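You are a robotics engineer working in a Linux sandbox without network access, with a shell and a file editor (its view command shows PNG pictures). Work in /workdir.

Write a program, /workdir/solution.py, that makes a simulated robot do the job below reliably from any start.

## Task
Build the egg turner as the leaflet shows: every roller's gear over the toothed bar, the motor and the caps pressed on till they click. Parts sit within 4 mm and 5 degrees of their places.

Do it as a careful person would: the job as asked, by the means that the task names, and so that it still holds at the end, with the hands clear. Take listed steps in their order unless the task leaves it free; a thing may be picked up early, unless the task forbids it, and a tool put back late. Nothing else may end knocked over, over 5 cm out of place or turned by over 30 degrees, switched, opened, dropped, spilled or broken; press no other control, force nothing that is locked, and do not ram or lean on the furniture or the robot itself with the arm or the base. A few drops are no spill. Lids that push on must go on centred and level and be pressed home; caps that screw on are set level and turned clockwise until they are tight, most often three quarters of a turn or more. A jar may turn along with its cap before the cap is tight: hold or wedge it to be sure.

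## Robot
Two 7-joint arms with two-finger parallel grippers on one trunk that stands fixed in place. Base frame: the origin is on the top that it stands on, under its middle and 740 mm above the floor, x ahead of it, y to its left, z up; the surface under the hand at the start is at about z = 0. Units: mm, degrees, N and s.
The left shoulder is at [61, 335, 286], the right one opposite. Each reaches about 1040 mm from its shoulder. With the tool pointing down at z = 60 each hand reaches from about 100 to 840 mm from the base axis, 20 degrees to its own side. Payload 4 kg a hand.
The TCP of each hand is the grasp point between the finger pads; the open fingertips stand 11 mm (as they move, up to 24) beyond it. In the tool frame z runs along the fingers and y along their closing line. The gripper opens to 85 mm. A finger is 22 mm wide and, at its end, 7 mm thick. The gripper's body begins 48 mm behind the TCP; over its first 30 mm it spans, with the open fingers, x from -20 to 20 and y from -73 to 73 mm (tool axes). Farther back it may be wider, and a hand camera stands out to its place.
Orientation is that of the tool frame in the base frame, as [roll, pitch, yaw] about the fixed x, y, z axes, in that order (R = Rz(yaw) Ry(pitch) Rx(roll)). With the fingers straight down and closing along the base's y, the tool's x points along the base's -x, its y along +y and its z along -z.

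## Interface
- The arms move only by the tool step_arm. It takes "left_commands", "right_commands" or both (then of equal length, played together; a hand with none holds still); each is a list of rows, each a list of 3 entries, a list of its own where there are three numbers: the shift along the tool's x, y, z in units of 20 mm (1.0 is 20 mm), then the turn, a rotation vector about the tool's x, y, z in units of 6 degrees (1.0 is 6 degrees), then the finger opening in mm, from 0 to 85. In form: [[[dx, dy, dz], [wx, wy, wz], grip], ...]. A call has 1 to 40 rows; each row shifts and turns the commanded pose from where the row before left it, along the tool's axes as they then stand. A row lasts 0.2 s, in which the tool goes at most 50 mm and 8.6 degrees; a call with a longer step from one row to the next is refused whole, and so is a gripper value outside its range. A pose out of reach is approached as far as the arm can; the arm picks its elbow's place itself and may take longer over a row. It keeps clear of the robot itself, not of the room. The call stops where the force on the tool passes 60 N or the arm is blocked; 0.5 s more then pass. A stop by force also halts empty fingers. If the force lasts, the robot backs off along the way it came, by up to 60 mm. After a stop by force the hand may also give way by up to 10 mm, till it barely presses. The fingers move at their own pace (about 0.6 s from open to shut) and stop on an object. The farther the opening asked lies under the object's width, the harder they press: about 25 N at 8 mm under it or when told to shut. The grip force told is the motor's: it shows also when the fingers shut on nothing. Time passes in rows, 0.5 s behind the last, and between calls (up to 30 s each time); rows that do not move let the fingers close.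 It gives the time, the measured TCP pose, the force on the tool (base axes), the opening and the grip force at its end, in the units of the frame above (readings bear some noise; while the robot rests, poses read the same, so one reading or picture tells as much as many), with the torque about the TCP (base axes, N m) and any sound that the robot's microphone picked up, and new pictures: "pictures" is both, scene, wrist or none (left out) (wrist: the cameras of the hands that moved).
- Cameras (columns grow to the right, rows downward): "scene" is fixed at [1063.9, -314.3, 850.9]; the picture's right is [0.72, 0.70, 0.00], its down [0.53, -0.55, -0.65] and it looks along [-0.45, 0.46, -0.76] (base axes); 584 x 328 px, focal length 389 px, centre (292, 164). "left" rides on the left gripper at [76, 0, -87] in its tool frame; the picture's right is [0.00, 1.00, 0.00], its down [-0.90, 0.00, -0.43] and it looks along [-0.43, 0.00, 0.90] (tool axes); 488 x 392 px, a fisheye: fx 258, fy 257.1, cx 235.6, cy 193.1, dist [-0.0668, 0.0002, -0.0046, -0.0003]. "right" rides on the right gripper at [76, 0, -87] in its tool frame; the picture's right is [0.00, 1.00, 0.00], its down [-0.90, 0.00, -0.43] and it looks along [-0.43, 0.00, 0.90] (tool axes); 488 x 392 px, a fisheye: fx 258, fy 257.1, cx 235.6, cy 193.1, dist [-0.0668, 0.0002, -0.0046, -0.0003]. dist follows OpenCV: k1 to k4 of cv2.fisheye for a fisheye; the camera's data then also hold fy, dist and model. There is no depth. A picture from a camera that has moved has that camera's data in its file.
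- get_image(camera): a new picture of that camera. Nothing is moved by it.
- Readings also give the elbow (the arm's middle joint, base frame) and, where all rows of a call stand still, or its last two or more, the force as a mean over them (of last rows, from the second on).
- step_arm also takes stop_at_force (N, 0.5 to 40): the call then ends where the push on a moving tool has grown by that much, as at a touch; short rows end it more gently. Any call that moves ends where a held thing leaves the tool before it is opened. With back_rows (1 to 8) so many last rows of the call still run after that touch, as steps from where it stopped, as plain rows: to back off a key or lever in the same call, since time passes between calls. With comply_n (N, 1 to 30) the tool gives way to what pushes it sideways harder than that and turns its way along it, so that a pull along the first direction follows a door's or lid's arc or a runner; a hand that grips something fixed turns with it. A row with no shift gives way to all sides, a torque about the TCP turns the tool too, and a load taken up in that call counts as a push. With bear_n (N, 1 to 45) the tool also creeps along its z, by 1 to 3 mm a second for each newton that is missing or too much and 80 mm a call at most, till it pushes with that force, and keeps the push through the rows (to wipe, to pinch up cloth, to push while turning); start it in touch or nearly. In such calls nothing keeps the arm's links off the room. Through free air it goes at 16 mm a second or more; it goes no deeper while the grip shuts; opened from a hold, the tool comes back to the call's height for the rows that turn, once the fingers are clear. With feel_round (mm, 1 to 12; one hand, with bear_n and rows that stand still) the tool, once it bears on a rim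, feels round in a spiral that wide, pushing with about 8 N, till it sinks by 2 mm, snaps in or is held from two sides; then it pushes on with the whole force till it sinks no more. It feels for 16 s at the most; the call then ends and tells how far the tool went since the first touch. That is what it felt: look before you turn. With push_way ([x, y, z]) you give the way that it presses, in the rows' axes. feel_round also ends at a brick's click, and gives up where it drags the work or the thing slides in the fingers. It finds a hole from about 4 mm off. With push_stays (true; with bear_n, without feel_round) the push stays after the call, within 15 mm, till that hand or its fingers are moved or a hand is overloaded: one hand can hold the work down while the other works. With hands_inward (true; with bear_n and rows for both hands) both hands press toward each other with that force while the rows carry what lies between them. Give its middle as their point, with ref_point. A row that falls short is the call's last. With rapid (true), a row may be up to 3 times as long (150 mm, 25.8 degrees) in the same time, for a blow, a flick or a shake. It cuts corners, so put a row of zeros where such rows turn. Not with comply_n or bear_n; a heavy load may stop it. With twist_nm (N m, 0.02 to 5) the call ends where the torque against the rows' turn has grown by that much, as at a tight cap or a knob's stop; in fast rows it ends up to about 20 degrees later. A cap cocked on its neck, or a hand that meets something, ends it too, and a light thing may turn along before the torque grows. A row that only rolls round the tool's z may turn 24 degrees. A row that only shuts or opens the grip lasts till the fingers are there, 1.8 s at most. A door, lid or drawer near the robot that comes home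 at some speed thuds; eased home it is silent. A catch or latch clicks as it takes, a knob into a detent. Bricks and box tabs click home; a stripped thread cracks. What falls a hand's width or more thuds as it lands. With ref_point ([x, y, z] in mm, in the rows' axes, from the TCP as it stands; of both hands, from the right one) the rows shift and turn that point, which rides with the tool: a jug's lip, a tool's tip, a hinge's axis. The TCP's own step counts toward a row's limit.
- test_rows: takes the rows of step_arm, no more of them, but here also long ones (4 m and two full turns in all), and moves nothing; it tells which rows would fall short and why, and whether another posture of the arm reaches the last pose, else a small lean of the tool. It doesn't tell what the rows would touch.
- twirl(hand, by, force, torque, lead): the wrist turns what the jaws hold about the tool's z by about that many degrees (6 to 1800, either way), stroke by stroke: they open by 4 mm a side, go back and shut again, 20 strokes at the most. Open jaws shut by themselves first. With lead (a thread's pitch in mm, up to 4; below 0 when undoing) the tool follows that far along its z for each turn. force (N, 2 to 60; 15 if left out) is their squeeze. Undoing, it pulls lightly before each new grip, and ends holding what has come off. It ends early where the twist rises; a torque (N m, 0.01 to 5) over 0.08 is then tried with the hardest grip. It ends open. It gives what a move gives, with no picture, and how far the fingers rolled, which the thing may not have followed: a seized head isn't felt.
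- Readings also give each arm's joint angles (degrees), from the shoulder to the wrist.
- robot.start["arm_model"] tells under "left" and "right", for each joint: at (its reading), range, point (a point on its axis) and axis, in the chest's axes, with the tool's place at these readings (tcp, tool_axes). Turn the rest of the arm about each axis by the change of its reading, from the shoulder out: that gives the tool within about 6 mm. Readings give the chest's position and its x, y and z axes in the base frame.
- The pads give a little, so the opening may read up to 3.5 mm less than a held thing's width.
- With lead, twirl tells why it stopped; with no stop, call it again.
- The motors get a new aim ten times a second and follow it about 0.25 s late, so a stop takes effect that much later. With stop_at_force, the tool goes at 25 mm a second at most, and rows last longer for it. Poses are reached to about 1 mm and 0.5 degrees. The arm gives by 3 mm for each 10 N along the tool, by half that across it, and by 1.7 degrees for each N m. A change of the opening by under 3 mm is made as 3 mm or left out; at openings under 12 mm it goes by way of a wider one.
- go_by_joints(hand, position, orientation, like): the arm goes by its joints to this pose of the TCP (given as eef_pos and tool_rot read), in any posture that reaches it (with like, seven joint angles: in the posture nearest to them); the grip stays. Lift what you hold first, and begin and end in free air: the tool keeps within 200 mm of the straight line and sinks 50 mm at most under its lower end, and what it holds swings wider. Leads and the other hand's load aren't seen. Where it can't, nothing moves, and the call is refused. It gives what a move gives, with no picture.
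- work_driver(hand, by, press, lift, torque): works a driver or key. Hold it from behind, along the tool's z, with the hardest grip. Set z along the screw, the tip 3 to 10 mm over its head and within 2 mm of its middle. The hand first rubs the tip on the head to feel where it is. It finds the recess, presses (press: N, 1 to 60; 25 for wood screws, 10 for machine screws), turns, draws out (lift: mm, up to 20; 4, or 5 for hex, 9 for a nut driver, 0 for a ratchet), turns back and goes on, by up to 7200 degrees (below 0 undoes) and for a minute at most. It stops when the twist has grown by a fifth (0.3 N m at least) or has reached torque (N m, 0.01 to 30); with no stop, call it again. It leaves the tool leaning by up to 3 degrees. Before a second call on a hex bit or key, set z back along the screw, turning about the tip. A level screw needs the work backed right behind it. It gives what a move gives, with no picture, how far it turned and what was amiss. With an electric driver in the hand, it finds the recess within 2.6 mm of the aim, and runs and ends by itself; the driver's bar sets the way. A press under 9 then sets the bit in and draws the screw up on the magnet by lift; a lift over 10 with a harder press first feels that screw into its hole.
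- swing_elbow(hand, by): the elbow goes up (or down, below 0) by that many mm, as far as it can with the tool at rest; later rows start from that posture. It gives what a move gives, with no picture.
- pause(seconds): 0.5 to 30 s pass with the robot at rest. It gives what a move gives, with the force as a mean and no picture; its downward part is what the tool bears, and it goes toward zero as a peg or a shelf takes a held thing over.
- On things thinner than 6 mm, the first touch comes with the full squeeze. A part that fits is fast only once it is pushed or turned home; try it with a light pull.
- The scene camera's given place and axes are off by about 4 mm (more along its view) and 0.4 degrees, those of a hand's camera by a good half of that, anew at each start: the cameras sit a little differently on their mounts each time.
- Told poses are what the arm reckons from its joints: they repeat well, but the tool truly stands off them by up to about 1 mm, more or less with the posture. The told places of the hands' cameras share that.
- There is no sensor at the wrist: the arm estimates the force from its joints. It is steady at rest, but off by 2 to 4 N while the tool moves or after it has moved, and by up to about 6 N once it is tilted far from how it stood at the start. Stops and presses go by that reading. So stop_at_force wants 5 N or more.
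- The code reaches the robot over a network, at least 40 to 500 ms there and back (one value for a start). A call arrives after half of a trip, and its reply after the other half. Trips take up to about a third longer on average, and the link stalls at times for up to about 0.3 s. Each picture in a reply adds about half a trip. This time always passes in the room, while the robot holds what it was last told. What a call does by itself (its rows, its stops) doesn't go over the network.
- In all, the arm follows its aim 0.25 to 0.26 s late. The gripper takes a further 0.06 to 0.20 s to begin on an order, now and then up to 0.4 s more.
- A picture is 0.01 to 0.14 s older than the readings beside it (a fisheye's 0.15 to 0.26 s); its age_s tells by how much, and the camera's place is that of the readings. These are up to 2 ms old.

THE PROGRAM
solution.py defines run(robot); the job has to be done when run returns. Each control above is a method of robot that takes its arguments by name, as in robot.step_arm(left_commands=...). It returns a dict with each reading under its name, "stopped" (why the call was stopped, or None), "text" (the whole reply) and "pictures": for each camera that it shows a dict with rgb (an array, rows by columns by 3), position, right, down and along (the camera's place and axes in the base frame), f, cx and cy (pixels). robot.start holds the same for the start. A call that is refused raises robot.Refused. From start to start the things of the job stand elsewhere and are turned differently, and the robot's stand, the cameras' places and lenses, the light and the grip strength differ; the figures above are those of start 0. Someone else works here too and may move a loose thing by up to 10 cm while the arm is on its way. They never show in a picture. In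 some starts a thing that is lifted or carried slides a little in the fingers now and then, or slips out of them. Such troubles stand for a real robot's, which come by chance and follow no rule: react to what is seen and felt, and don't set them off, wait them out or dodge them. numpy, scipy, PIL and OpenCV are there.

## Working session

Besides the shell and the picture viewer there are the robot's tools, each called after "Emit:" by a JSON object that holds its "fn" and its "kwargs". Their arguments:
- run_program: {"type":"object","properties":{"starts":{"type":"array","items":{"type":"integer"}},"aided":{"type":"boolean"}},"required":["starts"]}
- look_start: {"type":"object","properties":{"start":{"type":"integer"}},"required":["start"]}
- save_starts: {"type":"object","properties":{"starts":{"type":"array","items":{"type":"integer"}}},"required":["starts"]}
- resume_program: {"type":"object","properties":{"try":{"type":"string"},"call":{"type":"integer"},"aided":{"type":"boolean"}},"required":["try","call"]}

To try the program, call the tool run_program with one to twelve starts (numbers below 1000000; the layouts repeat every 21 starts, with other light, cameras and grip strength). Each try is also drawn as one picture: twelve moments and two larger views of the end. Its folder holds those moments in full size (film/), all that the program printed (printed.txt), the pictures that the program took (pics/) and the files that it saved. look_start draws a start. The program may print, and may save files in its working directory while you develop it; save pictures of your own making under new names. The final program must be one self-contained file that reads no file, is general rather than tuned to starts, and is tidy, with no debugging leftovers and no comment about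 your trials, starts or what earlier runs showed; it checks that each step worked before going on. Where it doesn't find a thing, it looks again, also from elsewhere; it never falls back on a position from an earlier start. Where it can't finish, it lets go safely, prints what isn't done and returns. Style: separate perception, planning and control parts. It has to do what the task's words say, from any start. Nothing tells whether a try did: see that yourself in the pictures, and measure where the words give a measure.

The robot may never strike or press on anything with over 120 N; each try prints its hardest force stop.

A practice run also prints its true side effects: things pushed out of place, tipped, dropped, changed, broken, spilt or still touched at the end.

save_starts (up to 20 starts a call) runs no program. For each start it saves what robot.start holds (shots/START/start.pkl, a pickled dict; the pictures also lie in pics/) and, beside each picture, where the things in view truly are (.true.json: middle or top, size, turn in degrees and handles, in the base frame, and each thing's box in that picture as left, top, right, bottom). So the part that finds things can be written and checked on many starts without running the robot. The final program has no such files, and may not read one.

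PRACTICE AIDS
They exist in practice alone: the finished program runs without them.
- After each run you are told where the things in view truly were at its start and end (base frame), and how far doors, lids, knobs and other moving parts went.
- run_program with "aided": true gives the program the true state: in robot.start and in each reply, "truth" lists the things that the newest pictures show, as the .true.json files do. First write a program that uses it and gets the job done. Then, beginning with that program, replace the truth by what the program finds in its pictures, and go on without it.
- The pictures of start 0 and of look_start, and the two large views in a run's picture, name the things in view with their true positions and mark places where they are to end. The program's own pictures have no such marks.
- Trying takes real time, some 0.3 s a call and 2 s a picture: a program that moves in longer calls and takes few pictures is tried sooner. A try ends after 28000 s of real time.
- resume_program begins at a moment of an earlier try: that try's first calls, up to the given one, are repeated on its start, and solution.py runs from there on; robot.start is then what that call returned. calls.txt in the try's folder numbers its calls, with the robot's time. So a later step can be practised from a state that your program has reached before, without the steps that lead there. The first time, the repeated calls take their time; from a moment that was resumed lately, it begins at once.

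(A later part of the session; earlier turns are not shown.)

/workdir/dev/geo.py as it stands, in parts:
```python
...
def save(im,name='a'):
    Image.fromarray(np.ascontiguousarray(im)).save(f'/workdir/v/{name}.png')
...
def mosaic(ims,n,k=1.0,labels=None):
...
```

Emit:
{"fn": "run_program", "kwargs": {"starts": [600,601,602,603,604,605,606,607,608,609,610,611]}}

```text
start 600: the program ran to its end; ended at 737 s after 286 calls; force stops 0; side effects: none; picture: runs/031_start600/film.png
truly, at the start (base frame, mm): toothed bar middle [581.0, 380.0, 41.0], turned 180.0 degrees; egg roller middle [710.0, -135.0, 26.0], turned 180.0 degrees; egg roller middle [658.0, -135.0, 26.0], turned 180.0 degrees; egg roller middle [606.0, -135.0, 26.0], turned 180.0 degrees; egg roller middle [554.0, -135.0, 26.0], turned 180.0 degrees; egg roller middle [502.0, -135.0, 26.0], turned 180.0 degrees; egg roller middle [450.0, -135.0, 26.0], turned 180.0 degrees; keeper strip middle [580.0, 430.0, 23.0], turned 180.0 degrees; lane divider middle [580.0, 532.0, 24.0], turned 180.0 degrees; keeper strip middle [580.0, 482.0, 23.0], turned 180.0 degrees; lane divider middle [580.0, 578.0, 24.0], turned 180.0 degrees; drive arm middle [690.0, 300.0, 22.0], turned 90.0 degrees; push cap middle [646.0, -20.0, 17.0], turned 83.0 degrees; push cap middle [714.0, 165.0, 17.0], turned 179.0 degrees; push cap middle [706.0, 230.0, 17.0], turned 175.0 degrees; push cap middle [730.0, 20.0, 17.0], turned 11.0 degrees
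truly, at the end (base frame, mm): toothed bar middle [463.0, 176.0, 35.0], turned 90.0 degrees; egg roller middle [531.0, 60.0, 33.0], turned 90.0 degrees; egg roller middle [530.0, 97.0, 33.0], turned 90.0 degrees; egg roller middle [531.0, 133.0, 33.0], turned 90.0 degrees; egg roller middle [532.0, 240.0, 33.0], turned 90.0 degrees; egg roller middle [531.0, 205.0, 33.0], turned 90.0 degrees; egg roller middle [533.0, 169.0, 33.0], turned 90.0 degrees; keeper strip middle [450.0, 150.0, 47.0], turned 90.0 degrees; lane divider middle [511.0, 151.0, 61.0], turned 90.0 degrees; keeper strip middle [613.0, 151.0, 47.0], turned 90.0 degrees; lane divider middle [561.0, 151.0, 61.0], turned 90.0 degrees; drive arm middle [498.0, 305.0, 48.0], turned 91.0 degrees; push cap middle [449.0, 34.0, 59.0], turned 125.0 degrees; push cap middle [449.0, 268.0, 59.0], turned -167.0 degrees; push cap middle [613.0, 267.0, 59.0], turned -170.0 degrees; push cap middle [613.0, 33.0, 59.0], turned 36.0 degrees
The egg turner is built.

start 601: the program ran to its end; ended at 706 s after 295 calls; force stops 0; side effects: none; picture: runs/031_start601/film.png
truly, at the start (base frame, mm): toothed bar middle [581.0, 380.0, 41.0], turned 180.0 degrees; egg roller middle [710.0, -135.0, 26.0], turned 180.0 degrees; egg roller middle [658.0, -135.0, 26.0], turned 180.0 degrees; egg roller middle [606.0, -135.0, 26.0], turned 180.0 degrees; egg roller middle [554.0, -135.0, 26.0], turned 180.0 degrees; egg roller middle [502.0, -135.0, 26.0], turned 180.0 degrees; egg roller middle [450.0, -135.0, 26.0], turned 180.0 degrees; keeper strip middle [580.0, 430.0, 23.0], turned 180.0 degrees; lane divider middle [580.0, 532.0, 24.0], turned 180.0 degrees; keeper strip middle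 [580.0, 482.0, 23.0], turned 180.0 degrees; lane divider middle [580.0, 578.0, 24.0], turned 180.0 degrees; drive arm middle [690.0, 300.0, 22.0], turned 90.0 degrees; push cap middle [678.0, 98.0, 17.0], turned 88.0 degrees; push cap middle [635.0, -19.0, 17.0], turned -123.0 degrees; push cap middle [702.0, 332.0, 17.0], turned 160.0 degrees; push cap middle [649.0, 336.0, 17.0], turned -108.0 degrees
truly, at the end (base frame, mm): toothed bar middle [463.0, 177.0, 35.0], turned 90.0 degrees; egg roller middle [531.0, 61.0, 33.0], turned 90.0 degrees; egg roller middle [531.0, 97.0, 33.0], turned 90.0 degrees; egg roller middle [531.0, 133.0, 33.0], turned 90.0 degrees; egg roller middle [531.0, 241.0, 33.0], turned 90.0 degrees; egg roller middle [531.0, 204.0, 33.0], turned 90.0 degrees; egg roller middle [531.0, 169.0, 33.0], turned 90.0 degrees; keeper strip middle [448.0, 150.0, 47.0], turned 90.0 degrees; lane divider middle [511.0, 151.0, 61.0], turned 90.0 degrees; keeper strip middle [612.0, 150.0, 47.0], turned 90.0 degrees; lane divider middle [560.0, 151.0, 61.0], turned 90.0 degrees; drive arm middle [496.0, 306.0, 48.0], turned 90.0 degrees; push cap middle [449.0, 267.0, 59.0], turned 103.0 degrees; push cap middle [613.0, 267.0, 59.0], turned -60.0 degrees; push cap middle [449.0, 33.0, 59.0], turned -142.0 degrees; push cap middle [613.0, 33.0, 59.0], turned 177.0 degrees
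Trouble: the cap has been moved.
The egg turner is built.

start 602: the program ran to its end; ended at 952 s after 337 calls; force stops 0; side effects: none; picture: runs/031_start602/film.png
truly, at the start (base frame, mm): toothed bar middle [581.0, 380.0, 41.0], turned 180.0 degrees; egg roller middle [710.0, -135.0, 26.0], turned 180.0 degrees; egg roller middle [658.0, -135.0, 26.0], turned 180.0 degrees; egg roller middle [606.0, -135.0, 26.0], turned 180.0 degrees; egg roller middle [554.0, -135.0, 26.0], turned 180.0 degrees; egg roller middle [502.0, -135.0, 26.0], turned 180.0 degrees; egg roller middle [450.0, -135.0, 26.0], turned 180.0 degrees; keeper strip middle [580.0, 430.0, 23.0], turned 180.0 degrees; lane divider middle [580.0, 532.0, 24.0], turned 180.0 degrees; keeper strip middle [580.0, 482.0, 23.0], turned 180.0 degrees; lane divider middle [580.0, 578.0, 24.0], turned 180.0 degrees; drive arm middle [690.0, 300.0, 22.0], turned 90.0 degrees; push cap middle [588.0, -4.0, 17.0], turned -178.0 degrees; push cap middle [630.0, -7.0, 17.0], turned -39.0 degrees; push cap middle [761.0, 223.0, 8.0], turned 87.0 degrees; push cap middle [751.0, 375.0, 8.0], turned -50.0 degrees
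truly, at the end (base frame, mm): toothed bar middle [463.0, 177.0, 35.0], turned 90.0 degrees; egg roller middle [531.0, 60.0, 33.0], turned 90.0 degrees; egg roller middle [532.0, 96.0, 33.0], turned 90.0 degrees; egg roller middle [531.0, 132.0, 33.0], turned 90.0 degrees; egg roller middle [531.0, 239.0, 33.0], turned 90.0 degrees; egg roller middle [531.0, 204.0, 33.0], turned 90.0 degrees; egg roller middle [532.0, 168.0, 33.0], turned 90.0 degrees; keeper strip middle [449.0, 150.0, 47.0], turned 90.0 degrees; lane divider middle [510.0, 151.0, 61.0], turned 90.0 degrees; keeper strip middle [613.0, 150.0, 47.0], turned 90.0 degrees; lane divider middle [561.0, 151.0, 61.0], turned 90.0 degrees; drive arm middle [497.0, 305.0, 48.0], turned 89.0 degrees; push cap middle [613.0, 267.0, 59.0], turned -79.0 degrees; push cap middle [449.0, 267.0, 59.0], turned -11.0 degrees; push cap middle [613.0, 33.0, 59.0], turned -159.0 degrees; push cap middle [449.0, 33.0, 59.0], turned -26.0 degrees
The egg turner is built.

start 603: the program ran to its end; ended at 777 s after 287 calls; force stops 0; side effects: none; picture: runs/031_start603/film.png
truly, at the start (base frame, mm): toothed bar middle [580.0, 380.0, 41.0], turned -180.0 degrees; egg roller middle [711.0, -135.0, 26.0], turned -180.0 degrees; egg roller middle [659.0, -135.0, 26.0], turned -180.0 degrees; egg roller middle [607.0, -135.0, 26.0], turned -180.0 degrees; egg roller middle [555.0, -135.0, 26.0], turned -180.0 degrees; egg roller middle [503.0, -135.0, 26.0], turned -180.0 degrees; egg roller middle [451.0, -135.0, 26.0], turned -180.0 degrees; keeper strip middle [580.0, 430.0, 23.0], turned -180.0 degrees; lane divider middle [580.0, 532.0, 24.0], turned -180.0 degrees; keeper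 strip middle [580.0, 482.0, 23.0], turned -180.0 degrees; lane divider middle [580.0, 578.0, 24.0], turned -180.0 degrees; drive arm middle [690.0, 300.0, 22.0], turned 90.0 degrees; push cap middle [685.0, 5.0, 17.0], turned 90.0 degrees; push cap middle [739.0, -15.0, 17.0], turned -144.0 degrees; push cap middle [735.0, 93.0, 17.0], turned -159.0 degrees; push cap middle [589.0, -9.0, 17.0], turned 68.0 degrees
truly, at the end (base frame, mm): toothed bar middle [463.0, 177.0, 35.0], turned 90.0 degrees; egg roller middle [531.0, 61.0, 33.0], turned 90.0 degrees; egg roller middle [532.0, 97.0, 33.0], turned 90.0 degrees; egg roller middle [531.0, 133.0, 33.0], turned 90.0 degrees; egg roller middle [531.0, 240.0, 33.0], turned 90.0 degrees; egg roller middle [530.0, 205.0, 33.0], turned 90.0 degrees; egg roller middle [531.0, 169.0, 33.0], turned 90.0 degrees; keeper strip middle [448.0, 151.0, 47.0], turned 90.0 degrees; lane divider middle [511.0, 152.0, 61.0], turned 90.0 degrees; keeper strip middle [612.0, 151.0, 47.0], turned 90.0 degrees; lane divider middle [561.0, 152.0, 61.0], turned 90.0 degrees; drive arm middle [497.0, 305.0, 48.0], turned 90.0 degrees; push cap middle [613.0, 268.0, 59.0], turned 120.0 degrees; push cap middle [613.0, 34.0, 59.0], turned -114.0 degrees; push cap middle [449.0, 34.0, 59.0], turned -146.0 degrees; push cap middle [449.0, 268.0, 59.0], turned 146.0 degrees
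The egg turner is built.

start 604: the program ran to its end; ended at 708 s after 288 calls; force stops 0; side effects: none; picture: runs/031_start604/film.png
truly, at the start (base frame, mm): toothed bar middle [631.0, 330.0, 41.0], turned 180.0 degrees; egg roller middle [760.0, -185.0, 26.0], turned 180.0 degrees; egg roller middle [708.0, -185.0, 26.0], turned 180.0 degrees; egg roller middle [656.0, -185.0, 26.0], turned 180.0 degrees; egg roller middle [604.0, -185.0, 26.0], turned 180.0 degrees; egg roller middle [552.0, -185.0, 26.0], turned 180.0 degrees; egg roller middle [500.0, -185.0, 26.0], turned 180.0 degrees; keeper strip middle [630.0, 380.0, 23.0], turned 180.0 degrees; lane divider middle [630.0, 482.0, 24.0], turned 180.0 degrees; keeper strip middle [630.0, 432.0, 23.0], turned 180.0 degrees; lane divider middle [630.0, 528.0, 24.0], turned 180.0 degrees; drive arm middle [740.0, 250.0, 22.0], turned 90.0 degrees; push cap middle [774.0, 18.0, 17.0], turned 80.0 degrees; push cap middle [738.0, 120.0, 17.0], turned 45.0 degrees; push cap middle [786.0, 211.0, 17.0], turned 162.0 degrees; push cap middle [786.0, 367.0, 17.0], turned 124.0 degrees
truly, at the end (base frame, mm): toothed bar middle [514.0, 127.0, 35.0], turned 90.0 degrees; egg roller middle [582.0, 11.0, 33.0], turned 90.0 degrees; egg roller middle [583.0, 47.0, 33.0], turned 90.0 degrees; egg roller middle [583.0, 83.0, 33.0], turned 90.0 degrees; egg roller middle [582.0, 119.0, 33.0], turned 90.0 degrees; egg roller middle [582.0, 155.0, 33.0], turned 90.0 degrees; egg roller middle [582.0, 191.0, 33.0], turned 90.0 degrees; keeper strip middle [501.0, 101.0, 47.0], turned 90.0 degrees; lane divider middle [562.0, 102.0, 61.0], turned 90.0 degrees; keeper strip middle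 [664.0, 101.0, 47.0], turned 90.0 degrees; lane divider middle [612.0, 102.0, 61.0], turned 90.0 degrees; drive arm middle [549.0, 256.0, 48.0], turned 90.0 degrees; push cap middle [664.0, -16.0, 59.0], turned 111.0 degrees; push cap middle [500.0, -16.0, 59.0], turned 105.0 degrees; push cap middle [664.0, 218.0, 59.0], turned 176.0 degrees; push cap middle [500.0, 218.0, 59.0], turned 123.0 degrees
The egg turner is built.

start 605: the program ran to its end; ended at 720 s after 289 calls; force stops 0; side effects: none; picture: runs/031_start605/film.png
truly, at the start (base frame, mm): toothed bar middle [581.0, 380.0, 41.0], turned 180.0 degrees; egg roller middle [710.0, -135.0, 26.0], turned 180.0 degrees; egg roller middle [658.0, -135.0, 26.0], turned 180.0 degrees; egg roller middle [606.0, -135.0, 26.0], turned 180.0 degrees; egg roller middle [554.0, -135.0, 26.0], turned 180.0 degrees; egg roller middle [502.0, -135.0, 26.0], turned 180.0 degrees; egg roller middle [450.0, -135.0, 26.0], turned 180.0 degrees; keeper strip middle [580.0, 430.0, 23.0], turned 180.0 degrees; lane divider middle [580.0, 532.0, 24.0], turned 180.0 degrees; keeper strip middle [580.0, 482.0, 23.0], turned 180.0 degrees; lane divider middle [580.0, 578.0, 24.0], turned 180.0 degrees; drive arm middle [690.0, 300.0, 22.0], turned 90.0 degrees; push cap middle [612.0, -5.0, 17.0], turned -102.0 degrees; push cap middle [726.0, 158.0, 17.0], turned 25.0 degrees; push cap middle [727.0, 106.0, 17.0], turned -174.0 degrees; push cap middle [732.0, -15.0, 17.0], turned -78.0 degrees
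truly, at the end (base frame, mm): toothed bar middle [462.0, 176.0, 35.0], turned 90.0 degrees; egg roller middle [531.0, 60.0, 33.0], turned 90.0 degrees; egg roller middle [530.0, 96.0, 33.0], turned 90.0 degrees; egg roller middle [531.0, 132.0, 33.0], turned 90.0 degrees; egg roller middle [531.0, 239.0, 33.0], turned 90.0 degrees; egg roller middle [530.0, 203.0, 33.0], turned 90.0 degrees; egg roller middle [532.0, 168.0, 33.0], turned 90.0 degrees; keeper strip middle [449.0, 150.0, 47.0], turned 90.0 degrees; lane divider middle [511.0, 150.0, 61.0], turned 90.0 degrees; keeper strip middle [613.0, 150.0, 47.0], turned 90.0 degrees; lane divider middle [561.0, 150.0, 61.0], turned 90.0 degrees; drive arm middle [496.0, 304.0, 48.0], turned 90.0 degrees; push cap middle [613.0, 267.0, 59.0], turned -41.0 degrees; push cap middle [449.0, 267.0, 59.0], turned 40.0 degrees; push cap middle [449.0, 33.0, 59.0], turned -159.0 degrees; push cap middle [613.0, 33.0, 59.0], turned -48.0 degrees
The egg turner is built.

start 606: the program ran to its end; ended at 1148 s after 339 calls; force stops 0; side effects: none; picture: runs/031_start606/film.png
truly, at the start (base frame, mm): toothed bar middle [581.0, 380.0, 41.0], turned 180.0 degrees; egg roller middle [710.0, -135.0, 26.0], turned 180.0 degrees; egg roller middle [658.0, -135.0, 26.0], turned 180.0 degrees; egg roller middle [606.0, -135.0, 26.0], turned 180.0 degrees; egg roller middle [554.0, -135.0, 26.0], turned 180.0 degrees; egg roller middle [502.0, -135.0, 26.0], turned 180.0 degrees; egg roller middle [450.0, -135.0, 26.0], turned 180.0 degrees; keeper strip middle [580.0, 430.0, 23.0], turned 180.0 degrees; lane divider middle [580.0, 532.0, 24.0], turned 180.0 degrees; keeper strip middle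 [580.0, 482.0, 23.0], turned 180.0 degrees; lane divider middle [580.0, 578.0, 24.0], turned 180.0 degrees; drive arm middle [690.0, 300.0, 22.0], turned 90.0 degrees; push cap middle [718.0, 263.0, 17.0], turned 110.0 degrees; push cap middle [656.0, 3.0, 17.0], turned -19.0 degrees; push cap middle [595.0, -10.0, 17.0], turned 136.0 degrees; push cap middle [758.0, 374.0, 8.0], turned 73.0 degrees
truly, at the end (base frame, mm): toothed bar middle [462.0, 175.0, 35.0], turned 90.0 degrees; egg roller middle [531.0, 60.0, 33.0], turned 90.0 degrees; egg roller middle [531.0, 97.0, 33.0], turned 90.0 degrees; egg roller middle [530.0, 133.0, 33.0], turned 90.0 degrees; egg roller middle [532.0, 241.0, 33.0], turned 90.0 degrees; egg roller middle [530.0, 205.0, 33.0], turned 90.0 degrees; egg roller middle [531.0, 169.0, 33.0], turned 90.0 degrees; keeper strip middle [449.0, 150.0, 47.0], turned 90.0 degrees; lane divider middle [580.0, 532.0, 24.0], turned 180.0 degrees; keeper strip middle [612.0, 150.0, 47.0], turned 90.0 degrees; lane divider middle [580.0, 578.0, 24.0], turned 180.0 degrees; drive arm middle [689.0, 300.0, 22.0], turned 80.0 degrees; push cap middle [613.0, 268.0, 59.0], turned 156.0 degrees; push cap middle [449.0, 268.0, 59.0], turned 10.0 degrees; push cap middle [449.0, 34.0, 59.0], turned -151.0 degrees; push cap middle [613.0, 34.0, 59.0], turned -32.0 degrees
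Trouble: the left arm didn't arrive: stopped in row 5 (left hand): the held thing left the tool; the commanded pose is now the measured one.
Trouble: the left arm didn't arrive: stopped in row 9 (left hand): the held thing left the tool; the commanded pose is now the measured one.
Trouble: a motor isn't where it was.
Trouble: no motor is in sight.
Trouble: no motor is in sight.
Trouble: no motor is in sight.
Trouble: no motor is in sight.
Trouble: no motor is in sight.
Trouble: no motor is in sight.
Trouble: no motor is in sight.
Trouble: a motor isn't where it was.
Trouble: no motor is in sight.
Not done, as a step has failed too often. Still to be fitted: 1 x motor, 1 x drive arm, 2 x lane divider

start 607: the program ran to its end; ended at 701 s after 290 calls; force stops 0; side effects: none; picture: runs/031_start607/film.png
truly, at the start (base frame, mm): toothed bar middle [581.0, 380.0, 41.0], turned 180.0 degrees; egg roller middle [710.0, -135.0, 26.0], turned 180.0 degrees; egg roller middle [658.0, -135.0, 26.0], turned 180.0 degrees; egg roller middle [606.0, -135.0, 26.0], turned 180.0 degrees; egg roller middle [554.0, -135.0, 26.0], turned 180.0 degrees; egg roller middle [502.0, -135.0, 26.0], turned 180.0 degrees; egg roller middle [450.0, -135.0, 26.0], turned 180.0 degrees; keeper strip middle [580.0, 430.0, 23.0], turned 180.0 degrees; lane divider middle [580.0, 532.0, 24.0], turned 180.0 degrees; keeper strip middle [580.0, 482.0, 23.0], turned 180.0 degrees; lane divider middle [580.0, 578.0, 24.0], turned 180.0 degrees; drive arm middle [690.0, 300.0, 22.0], turned 90.0 degrees; push cap middle [668.0, -22.0, 17.0], turned -180.0 degrees; push cap middle [681.0, 213.0, 17.0], turned -34.0 degrees; push cap middle [684.0, 261.0, 17.0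], turned 138.0 degrees; push cap middle [727.0, 237.0, 17.0], turned 80.0 degrees
truly, at the end (base frame, mm): toothed bar middle [463.0, 175.0, 35.0], turned 90.0 degrees; egg roller middle [531.0, 60.0, 33.0], turned 90.0 degrees; egg roller middle [531.0, 96.0, 33.0], turned 90.0 degrees; egg roller middle [531.0, 132.0, 33.0], turned 90.0 degrees; egg roller middle [532.0, 241.0, 33.0], turned 90.0 degrees; egg roller middle [531.0, 205.0, 33.0], turned 90.0 degrees; egg roller middle [531.0, 168.0, 33.0], turned 90.0 degrees; keeper strip middle [449.0, 150.0, 47.0], turned 90.0 degrees; lane divider middle [511.0, 151.0, 61.0], turned 90.0 degrees; keeper strip middle [613.0, 149.0, 47.0], turned 90.0 degrees; lane divider middle [561.0, 151.0, 61.0], turned 90.0 degrees; drive arm middle [497.0, 305.0, 48.0], turned 91.0 degrees; push cap middle [613.0, 33.0, 59.0], turned -135.0 degrees; push cap middle [449.0, 267.0, 59.0], turned -22.0 degrees; push cap middle [449.0, 33.0, 59.0], turned 138.0 degrees; push cap middle [613.0, 267.0, 59.0], turned 100.0 degrees
The egg turner is built.

start 608: the program ran to its end; ended at 707 s after 288 calls; force stops 0; side effects: none; picture: runs/031_start608/film.png
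truly, at the start (base frame, mm): toothed bar middle [581.0, 380.0, 41.0], turned 180.0 degrees; egg roller middle [710.0, -135.0, 26.0], turned 180.0 degrees; egg roller middle [658.0, -135.0, 26.0], turned 180.0 degrees; egg roller middle [606.0, -135.0, 26.0], turned 180.0 degrees; egg roller middle [554.0, -135.0, 26.0], turned 180.0 degrees; egg roller middle [502.0, -135.0, 26.0], turned 180.0 degrees; egg roller middle [450.0, -135.0, 26.0], turned 180.0 degrees; keeper strip middle [580.0, 430.0, 23.0], turned 180.0 degrees; lane divider middle [580.0, 532.0, 24.0], turned 180.0 degrees; keeper strip middle [580.0, 482.0, 23.0], turned 180.0 degrees; lane divider middle [580.0, 578.0, 24.0], turned 180.0 degrees; drive arm middle [690.0, 300.0, 22.0], turned 90.0 degrees; push cap middle [734.0, 105.0, 17.0], turned -3.0 degrees; push cap middle [725.0, -24.0, 17.0], turned -23.0 degrees; push cap middle [683.0, 43.0, 17.0], turned 104.0 degrees; push cap middle [715.0, 169.0, 17.0], turned -55.0 degrees
truly, at the end (base frame, mm): toothed bar middle [463.0, 176.0, 35.0], turned 90.0 degrees; egg roller middle [532.0, 60.0, 33.0], turned 90.0 degrees; egg roller middle [531.0, 95.0, 33.0], turned 90.0 degrees; egg roller middle [531.0, 132.0, 33.0], turned 90.0 degrees; egg roller middle [530.0, 240.0, 33.0], turned 90.0 degrees; egg roller middle [531.0, 204.0, 33.0], turned 90.0 degrees; egg roller middle [531.0, 168.0, 33.0], turned 90.0 degrees; keeper strip middle [450.0, 150.0, 47.0], turned 90.0 degrees; lane divider middle [511.0, 150.0, 61.0], turned 90.0 degrees; keeper strip middle [613.0, 150.0, 47.0], turned 90.0 degrees; lane divider middle [561.0, 150.0, 61.0], turned 90.0 degrees; drive arm middle [498.0, 305.0, 48.0], turned 90.0 degrees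; push cap middle [449.0, 33.0, 59.0], turned 13.0 degrees; push cap middle [613.0, 32.0, 59.0], turned 35.0 degrees; push cap middle [613.0, 266.0, 59.0], turned 134.0 degrees; push cap middle [449.0, 267.0, 59.0], turned -36.0 degrees
The egg turner is built.

start 609: the program ran to its end; ended at 846 s after 334 calls; force stops 0; side effects: none; picture: runs/031_start609/film.png
truly, at the start (base frame, mm): toothed bar middle [581.0, 380.0, 41.0], turned 180.0 degrees; egg roller middle [710.0, -135.0, 26.0], turned 180.0 degrees; egg roller middle [658.0, -135.0, 26.0], turned 180.0 degrees; egg roller middle [606.0, -135.0, 26.0], turned 180.0 degrees; egg roller middle [554.0, -135.0, 26.0], turned 180.0 degrees; egg roller middle [502.0, -135.0, 26.0], turned 180.0 degrees; egg roller middle [450.0, -135.0, 26.0], turned 180.0 degrees; keeper strip middle [580.0, 430.0, 23.0], turned 180.0 degrees; lane divider middle [580.0, 532.0, 24.0], turned 180.0 degrees; keeper strip middle [580.0, 482.0, 23.0], turned 180.0 degrees; lane divider middle [580.0, 578.0, 24.0], turned 180.0 degrees; drive arm middle [690.0, 300.0, 22.0], turned 90.0 degrees; push cap middle [662.0, -22.0, 17.0], turned -104.0 degrees; push cap middle [609.0, -22.0, 17.0], turned 85.0 degrees; push cap middle [757.0, 59.0, 8.0], turned 86.0 degrees; push cap middle [758.0, 156.0, 8.0], turned -93.0 degrees
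truly, at the end (base frame, mm): toothed bar middle [463.0, 177.0, 35.0], turned 90.0 degrees; egg roller middle [532.0, 61.0, 33.0], turned 90.0 degrees; egg roller middle [531.0, 98.0, 33.0], turned 90.0 degrees; egg roller middle [531.0, 134.0, 33.0], turned 90.0 degrees; egg roller middle [532.0, 242.0, 33.0], turned 90.0 degrees; egg roller middle [531.0, 205.0, 33.0], turned 90.0 degrees; egg roller middle [532.0, 170.0, 33.0], turned 90.0 degrees; keeper strip middle [450.0, 150.0, 47.0], turned 90.0 degrees; lane divider middle [512.0, 152.0, 61.0], turned 90.0 degrees; keeper strip middle [613.0, 152.0, 47.0], turned 90.0 degrees; lane divider middle [561.0, 152.0, 61.0], turned 90.0 degrees; drive arm middle [497.0, 306.0, 48.0], turned 90.0 degrees; push cap middle [613.0, 269.0, 59.0], turned -59.0 degrees; push cap middle [449.0, 268.0, 59.0], turned 146.0 degrees; push cap middle [450.0, 34.0, 59.0], turned -71.0 degrees; push cap middle [614.0, 35.0, 59.0], turned -38.0 degrees
The egg turner is built.

start 610: the program ran to its end; ended at 692 s after 287 calls; force stops 0; side effects: none; picture: runs/031_start610/film.png
truly, at the start (base frame, mm): toothed bar middle [581.0, 380.0, 41.0], turned 180.0 degrees; egg roller middle [710.0, -135.0, 26.0], turned 180.0 degrees; egg roller middle [658.0, -135.0, 26.0], turned 180.0 degrees; egg roller middle [606.0, -135.0, 26.0], turned 180.0 degrees; egg roller middle [554.0, -135.0, 26.0], turned 180.0 degrees; egg roller middle [502.0, -135.0, 26.0], turned 180.0 degrees; egg roller middle [450.0, -135.0, 26.0], turned 180.0 degrees; keeper strip middle [580.0, 430.0, 23.0], turned 180.0 degrees; lane divider middle [580.0, 532.0, 24.0], turned 180.0 degrees; keeper strip middle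 [580.0, 482.0, 23.0], turned 180.0 degrees; lane divider middle [580.0, 578.0, 24.0], turned 180.0 degrees; drive arm middle [690.0, 300.0, 22.0], turned 90.0 degrees; push cap middle [680.0, 162.0, 17.0], turned 51.0 degrees; push cap middle [739.0, 201.0, 17.0], turned -2.0 degrees; push cap middle [750.0, 105.0, 8.0], turned -166.0 degrees; push cap middle [649.0, -18.0, 17.0], turned -27.0 degrees
truly, at the end (base frame, mm): toothed bar middle [462.0, 176.0, 35.0], turned 90.0 degrees; egg roller middle [530.0, 60.0, 33.0], turned 90.0 degrees; egg roller middle [530.0, 96.0, 33.0], turned 90.0 degrees; egg roller middle [530.0, 132.0, 33.0], turned 90.0 degrees; egg roller middle [531.0, 240.0, 33.0], turned 90.0 degrees; egg roller middle [532.0, 204.0, 33.0], turned 90.0 degrees; egg roller middle [531.0, 168.0, 33.0], turned 90.0 degrees; keeper strip middle [448.0, 149.0, 47.0], turned 90.0 degrees; lane divider middle [511.0, 151.0, 61.0], turned 90.0 degrees; keeper strip middle [612.0, 150.0, 47.0], turned 90.0 degrees; lane divider middle [561.0, 151.0, 61.0], turned 90.0 degrees; drive arm middle [497.0, 304.0, 48.0], turned 90.0 degrees; push cap middle [449.0, 267.0, 59.0], turned 66.0 degrees; push cap middle [449.0, 33.0, 59.0], turned 13.0 degrees; push cap middle [613.0, 33.0, 59.0], turned -164.0 degrees; push cap middle [613.0, 267.0, 59.0], turned 4.0 degrees
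The egg turner is built.

start 611: the program ran to its end; ended at 850 s after 348 calls; force stops 0; side effects: none; picture: runs/031_start611/film.png
truly, at the start (base frame, mm): toothed bar middle [581.0, 380.0, 41.0], turned 180.0 degrees; egg roller middle [710.0, -135.0, 26.0], turned 180.0 degrees; egg roller middle [658.0, -135.0, 26.0], turned 180.0 degrees; egg roller middle [606.0, -135.0, 26.0], turned 180.0 degrees; egg roller middle [554.0, -135.0, 26.0], turned 180.0 degrees; egg roller middle [502.0, -135.0, 26.0], turned 180.0 degrees; egg roller middle [450.0, -135.0, 26.0], turned 180.0 degrees; keeper strip middle [580.0, 430.0, 23.0], turned 180.0 degrees; lane divider middle [580.0, 532.0, 24.0], turned 180.0 degrees; keeper strip middle [580.0, 482.0, 23.0], turned 180.0 degrees; lane divider middle [580.0, 578.0, 24.0], turned 180.0 degrees; drive arm middle [690.0, 300.0, 22.0], turned 90.0 degrees; push cap middle [749.0, 200.0, 8.0], turned -49.0 degrees; push cap middle [736.0, 70.0, 17.0], turned 76.0 degrees; push cap middle [716.0, 156.0, 17.0], turned 92.0 degrees; push cap middle [767.0, 3.0, 8.0], turned -91.0 degrees
truly, at the end (base frame, mm): toothed bar middle [463.0, 176.0, 35.0], turned 90.0 degrees; egg roller middle [531.0, 59.0, 33.0], turned 90.0 degrees; egg roller middle [531.0, 96.0, 33.0], turned 90.0 degrees; egg roller middle [531.0, 131.0, 33.0], turned 90.0 degrees; egg roller middle [532.0, 240.0, 33.0], turned 90.0 degrees; egg roller middle [531.0, 204.0, 33.0], turned 90.0 degrees; egg roller middle [531.0, 167.0, 33.0], turned 90.0 degrees; keeper strip middle [449.0, 150.0, 47.0], turned 90.0 degrees; lane divider middle [511.0, 150.0, 61.0], turned 90.0 degrees; keeper strip middle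 [614.0, 149.0, 47.0], turned 90.0 degrees; lane divider middle [561.0, 150.0, 61.0], turned 90.0 degrees; drive arm middle [497.0, 305.0, 48.0], turned 90.0 degrees; push cap middle [449.0, 33.0, 59.0], turned -49.0 degrees; push cap middle [613.0, 267.0, 59.0], turned 92.0 degrees; push cap middle [449.0, 267.0, 59.0], turned 110.0 degrees; push cap middle [613.0, 33.0, 59.0], turned -100.0 degrees
Trouble: the left arm didn't arrive: stopped in row 4 (left hand): the held thing left the tool; the commanded pose is now the measured one.
Trouble: the left arm didn't arrive: stopped in row 24 (left hand): the held thing left the tool; the commanded pose is now the measured one.
The egg turner is built.
```

```bash
cd /workdir; ls runs/031_start606/pics | grep png | wc -l; grep -n "left the tool" runs/031_start606/calls.txt | cut -c1-220; grep -n "left the tool" runs/031_start611/calls.txt | cut -c1-220; ls runs/031_start606/pics | grep png | tail -75 | tr '\n' ' '; sed -n '255,285p' runs/031_start606/calls.txt | cut -c1-200
```

```text
155
190_left.png 191_left.png 192_left.png 193_left.png 195_left.png 196_left.png 202_left.png 210_left.png 211_left.png 212_left.png 218_left.png 226_left.png 227_left.png 228_left.png 235_left.png 242_left.png 243_left.png 244_left.png 254_left.png 255_left.png 256_left.png 266_left.png 267_left.png 268_left.png 274_left.png 282_left.png 283_left.png 284_left.png 294_left.png 296_left.png 297_left.png 298_left.png 299_left.png 310_left.png 311_left.png 312_left.png 316_left.png 317_left.png 319_right.png 320_right.png 324_right.png 325_right.png 327_left.png 328_left.png 332_left.png 333_left.png 335_right.png 336_right.png 340_right.png 341_right.png 343_left.png 344_left.png 348_left.png 349_left.png 351_right.png 352_right.png 356_right.png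 357_right.png 359_left.png 360_left.png 363_left.png 364_left.png 367_right.png 368_right.png 371_right.png 372_right.png 374_left.png 375_left.png 377_left.png 378_left.png 379_left.png 383_left.png 384_left.png 386_right.png 387_right.png 255 623.9 s step_arm
256 637.0 s step_arm
257 640.0 s step_arm
258 643.2 s step_arm
259 644.2 s step_arm
260 646.6 s step_arm
261 648.1 s step_arm
262 649.2 s step_arm
263 651.5 s step_arm
264 652.9 s step_arm
265 654.3 s step_arm
266 655.7 s step_arm
267 656.5 s step_arm
268 658.5 s step_arm
269 661.5 s step_arm
270 678.1 s step_arm
271 696.4 s step_arm
272 697.1 s step_arm
273 698.9 s step_arm
274 701.5 s step_arm
275 704.3 s step_arm
276 706.9 s step_arm
277 709.5 s step_arm
278 740.7 s step_arm
279 741.5 s step_arm
280 743.5 s step_arm
281 746.1 s step_arm
282 750.4 s step_arm
283 752.4 s step_arm
284 755.0 s step_arm
285 785.6 s step_arm
```

```bash
cd /workdir; cat src/20_see.py
```

```text
# ======================================================================================
# Perception: pictures, and fitting a shape's outline to them
# ======================================================================================

TONE_OFFSET = 14.0              # with it added, an sRGB value grows in proportion with a change of exposure


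def exposure_gain(picture):
    """The gain that brings a dim camera's pictures up to the usual brightness."""
    light = np.percentile(np.mean(picture["rgb"], axis=-1), 95)
    return float(np.clip((200 + TONE_OFFSET) / (light + TONE_OFFSET), 1, 6))


def tint(name, rgb, even=False):
    """A picture that is bright where the named colour is; even takes the shading out of it."""
    red, green, blue = np.moveaxis(rgb, -1, 0)
    if name == "white":
        return np.minimum(np.minimum(red, green), blue)
    if name == "dark":
        return -(red + green + blue) / 3
    if name == "soot":
        return -rgb.max(-1) - np.maximum(red - blue, 0)
    if name == "any":
        return rgb
    value = {"yellow": (red + green) / 2 - blue, "red": red - green, "orange": red - blue,
             "blue": blue - red, "green": green - red}[name]
    return value * 200 / (rgb.max(-1) + 40) if even else value


class View:
    """One picture of a hand's fisheye camera, with the pose that the hand had."""

    def __init__(self, picture, hand, mount, opening, gain):
        self.rgb = (np.asarray(picture["rgb"], np.float32)[..., :3] + TONE_OFFSET) * gain - TONE_OFFSET
        self.focal = np.array([picture["f"], picture.get("fy", picture["f"])])
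        self.centre = np.array([picture["cx"], picture["cy"]])
        self.dist = np.asarray(picture.get("dist", np.zeros(4)), float)
        self.hand, self.mount = hand, mount
        self.gripper = gripper_shape(int(np.clip(round(opening), 0, 85)))
        self._tints = {}

    @property
    def camera(self):
        return self.hand @ self.mount

    @property
    def eye(self):
        return self.camera[:3, 3]

    def tint(self, name, even=False):
        if (name, even) not in self._tints:
            self._tints[name, even] = np.atleast_3d(tint(name, self.rgb, even))
        return self._tints[name, even]

    def _stretch(self, angle):
        return np.polyval(np.r_[self.dist[::-1], 1.0], angle * angle)

    def project(self, points, camera=None):
        local = apply(inverse(self.camera if camera is None else camera), points)
        radius = np.linalg.norm(local[..., :2], axis=-1) + 1e-9
        angle = np.minimum(np.arctan2(radius, local[..., 2]), 1.45)
        return self.centre + self.focal * local[..., :2] * (angle * self._stretch(angle) / radius)[..., None]

    def rays(self, pixels):
        offset = (np.asarray(pixels, float) - self.centre) / self.focal
        radius = np.linalg.norm(offset, axis=-1) + 1e-9
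        angle = radius
        for _ in range(8):
            angle = np.minimum(radius / self._stretch(angle), 1.45)
        local = np.concatenate([offset * (np.sin(angle) / radius)[..., None], np.cos(angle)[..., None]], -1)
        return local @ self.camera[:3, :3].T

    def inside(self, pixels, margin=4):
        size = np.array(self.rgb.shape[1::-1])
        return ((pixels >= margin) & (pixels < size - margin)).all(-1) & (
            np.linalg.norm(pixels - self.centre, axis=-1) < 0.9 * self.focal[0])

    def nearest(self, rays, scene):
        """How far each ray gets before the hand or a thing of the scene stops it (None: nothing does)."""
        if scene is None:
            return np.full(len(rays), np.inf)
        depth = self.gripper.cast(self.hand, self.eye, rays)
        for shape, pose in scene:
            depth = np.minimum(depth, shape.cast(pose, self.eye, rays))
        return depth

    def shows(self, points, scene=(), slack=1.0):
        sight = points - self.eye
        distance = np.linalg.norm(sight, axis=-1)
        seen = self.inside(self.project(points))
        seen[seen] = self.nearest((sight / distance[:, None])[seen], scene) > distance[seen] - slack
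        return seen

    def sample(self, image, pixels):
        places = [pixels[..., 1], pixels[..., 0]]
        return np.stack([map_coordinates(image[..., c], places, order=1, mode="nearest")
                         for c in range(image.shape[2])], -1)


def outline(view, shape, pose, scene, clearing=2.5):
    """Which edge points of a shape the view shows on its outline, with their pixels and outward normals."""
    facing = np.einsum("nkj,nj->nk", shape.normals, apply(inverse(pose), view.eye) - shape.points) > 0
    rim = np.nonzero(facing[:, 0] != facing[:, 1])[0]
    points = apply(pose, shape.points[rim])
    pixels = view.project(points)
    along, outward = (view.project(points + 0.1 * d @ pose[:3, :3].T) - pixels
                      for d in (shape.tangents[rim], shape.normals[rim].sum(1)))
    length = np.linalg.norm(along, axis=1)
    normals = along[:, ::-1] * (1, -1) / (length[:, None] + 1e-12)
    normals *= np.sign((normals * outward).sum(1))[:, None]
    keep = view.inside(pixels) & (length > 0.015)
    rim, points, pixels, normals = rim[keep], points[keep], pixels[keep], normals[keep]
    distance = np.linalg.norm(points - view.eye, axis=1)
    keep = np.ones(len(rim), bool)
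    for offset in (0.3, clearing, -0.3, -clearing):
        rays = view.rays(pixels[keep] + offset * normals[keep])
        own, other = shape.cast(pose, view.eye, rays, coloured_only=offset > 0), view.nearest(rays, scene)
        if offset > 0:
            keep[keep] = (other > distance[keep] - 2) & (own >= other)
        else:
            keep[keep] = (other > np.minimum(own, distance[keep]) - 2) & (own > distance[keep] - 2 + 10 * offset)
    return rim[keep], pixels[keep], normals[keep]


def find_edges(view, image, pixels, normals, reach):
    """Along each normal: how far off the strongest edge lies, and how strong it is."""
    steps = np.arange(-reach - 1, reach + 1.01, 0.25)
    line = pixels[:, None] + normals[:, None] * steps[:, None]
    across = normals[:, None, ::-1] * (1, -1)
    profile = np.mean([view.sample(image, line + k * across) for k in (-1, 0, 1)], axis=0)
    fall = profile[:, :-6] - profile[:, 6:]
    fall = fall[..., 0] if image.shape[2] == 1 else np.linalg.norm(fall, axis=2)
    best, rows = fall[:, 1:-1].argmax(1) + 1, np.arange(len(pixels))
    before, peak, after = (fall[rows, best + k] for k in (-1, 0, 1))
    offset = steps[3:-3][best] + 0.25 * np.clip((after - before) / (4 * peak - 2 * (before + after) + 1e-9), -1, 1)
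    return offset, np.where((peak >= before) & (peak >= after), peak, 0.0)


@dataclasses.dataclass
class Marks:
    points: np.ndarray          # on a shape's outline, in its own coordinates
    edges: np.ndarray           # the pixels of the edges next to them
    normals: np.ndarray
    found: np.ndarray           # whether that edge is strong enough to count
    across: np.ndarray          # whether the outline runs across the shape's length there


def edge_marks(view, kind, pose, scene, reach):
    marks = []
    for shape, colour in kind.layers:
        rim, pixels, normals = outline(view, shape, pose, scene)
        offset, strength = find_edges(view, view.tint(colour, even=reach > 2), pixels, normals, reach)
        marks.append((shape.points[rim], pixels + normals * offset[:, None], normals,
                      strength > kind.contrast, np.abs(shape.tangents[rim, 0]) < 0.5))
    return Marks(*(np.concatenate(column) for column in zip(*marks)))


def edge_misses(view, marks, pose, mount):
    misses = ((marks.edges - view.project(apply(pose, marks.points), view.hand @ mount)) * marks.normals).sum(1)
    return misses[marks.found]


def adjust(misses, state, slack, reach, trust=1.0):
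    """One robust least-squares step toward the state that makes the misses small."""
    miss = misses(state)
    slope = np.column_stack([(miss - misses(state + step)) / 0.01 for step in 0.01 * np.eye(len(state))])
    change = np.zeros(len(state))
    for scale in np.geomspace(reach, max(0.4, reach / 5), 6):
        weight = trust / (1 + ((miss - slope @ change) / scale) ** 2)
        normal = slope.T @ (slope * weight[:, None]) + np.diag(slack ** -2.0)
        change = np.linalg.solve(normal, slope.T @ (weight * miss) - state / slack ** 2)
    return state + change


@dataclasses.dataclass
class Fit:
    pose: np.ndarray
    seen: int = 0               # how many outline points were expected in the pictures
    support: float = 0.0        # the share of them that the pictures bear out
    ends: float = 0.0           # that share among the points at the shape's ends

    @property
    def score(self):
        return (self.support + 0.3 * self.ends) * min(1.0, self.seen / 20)


def fit_outline(views, kind, guess, slack, scene=(), reaches=(8, 5, 3, 2, 1.5), flanks=1.0):
    """Move a shape till its outline lies on the edges in the views.

    slack tells how far the guess may be off: three shifts and three turns in the shape's axes.
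    flanks is the weight of a point on the shape's long sides against one on its ends.
    The state's last entry is the blur's share: how much wider than its shape a thing looks.
    """
    slack, state = np.r_[slack, 0.3], np.zeros(7)
    for reach in reaches:
        marks = [edge_marks(view, kind, guess @ nudge(state), scene, reach) for view in views]
        found, across = np.concatenate([m.found for m in marks]), np.concatenate([m.across for m in marks])
        if found.sum() < 8:
            return Fit(guess @ nudge(state), len(found))

        def misses(x):
            pose = guess @ nudge(x)
            return np.concatenate([edge_misses(v, m, pose, v.mount) for v, m in zip(views, marks)]) - x[6]

        state = adjust(misses, state, slack, reach, np.where(across, 1.0, flanks)[found])
    miss = np.full(len(found), np.inf)
    miss[found] = np.abs(misses(state))
    ends = np.mean(miss[across] < 1.5 * kind.tolerance) if across.sum() > 1 else 0.5
    return Fit(guess @ nudge(state), len(found), float(np.mean(miss < kind.tolerance)), float(ends))


def fit_mount(views, frame):
    """Fit the camera's seat on its hand, and the frame's pose, to the frame and the open pads."""
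    slack = np.array([20, 20, 5, 0.05, 0.05, 10, 0.3, 3, 3, 5, 0.5, 0.5, 0.5, 0.3])
    told, state = views[0].mount, np.zeros(len(slack))
    for reach in (10, 6, 4, 3, 2, 1.5):
        frame_marks = [edge_marks(view, FRAME, frame @ nudge(state), (), reach) for view in views]
        pad_marks = [edge_marks(view, OPEN_PADS, view.hand, None, reach) for view in views]

        def misses(x):
            pose, mount = frame @ nudge(x), told @ nudge(x[7:])
            return np.concatenate(
                [edge_misses(v, m, pose, mount) - x[6] for v, m in zip(views, frame_marks)]
                + [edge_misses(v, m, v.hand, mount) - x[13] for v, m in zip(views, pad_marks)])

        state = adjust(misses, state, slack, reach)
        for view in views:
            view.mount = told @ nudge(state[7:])
    return told @ nudge(state[7:]), frame @ nudge(state)
```

```bash
cd /workdir/dev; cat > t.py <<'E'
from base import *
ns=['294_left','296_left','297_left','298_left','299_left','310_left','311_left','312_left','316_left','317_left','327_left','328_left']
ims=[cv2.imread(f'/workdir/runs/031_start606/pics/{n}.png')[...,::-1].copy() for n in ns]
save(mosaic(ims,4,labels=ns))
E
python t.py; cat ../runs/031_start606/pics/310_left.json | head -c 900
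```

```text
{"position": [733.8, 270.7, 160.5], "right": [-0.7315, -0.6819, -0.0004], "down": [-0.6161, 0.6606, 0.429], "along": [-0.2923, 0.3141, -0.9033], "f": 258.0, "cx": 235.6, "cy": 193.1, "fy": 257.1, "dist": [-0.0668, 0.0002, -0.0046, -0.0003], "model": "fisheye", "age_s": 0.198}
```

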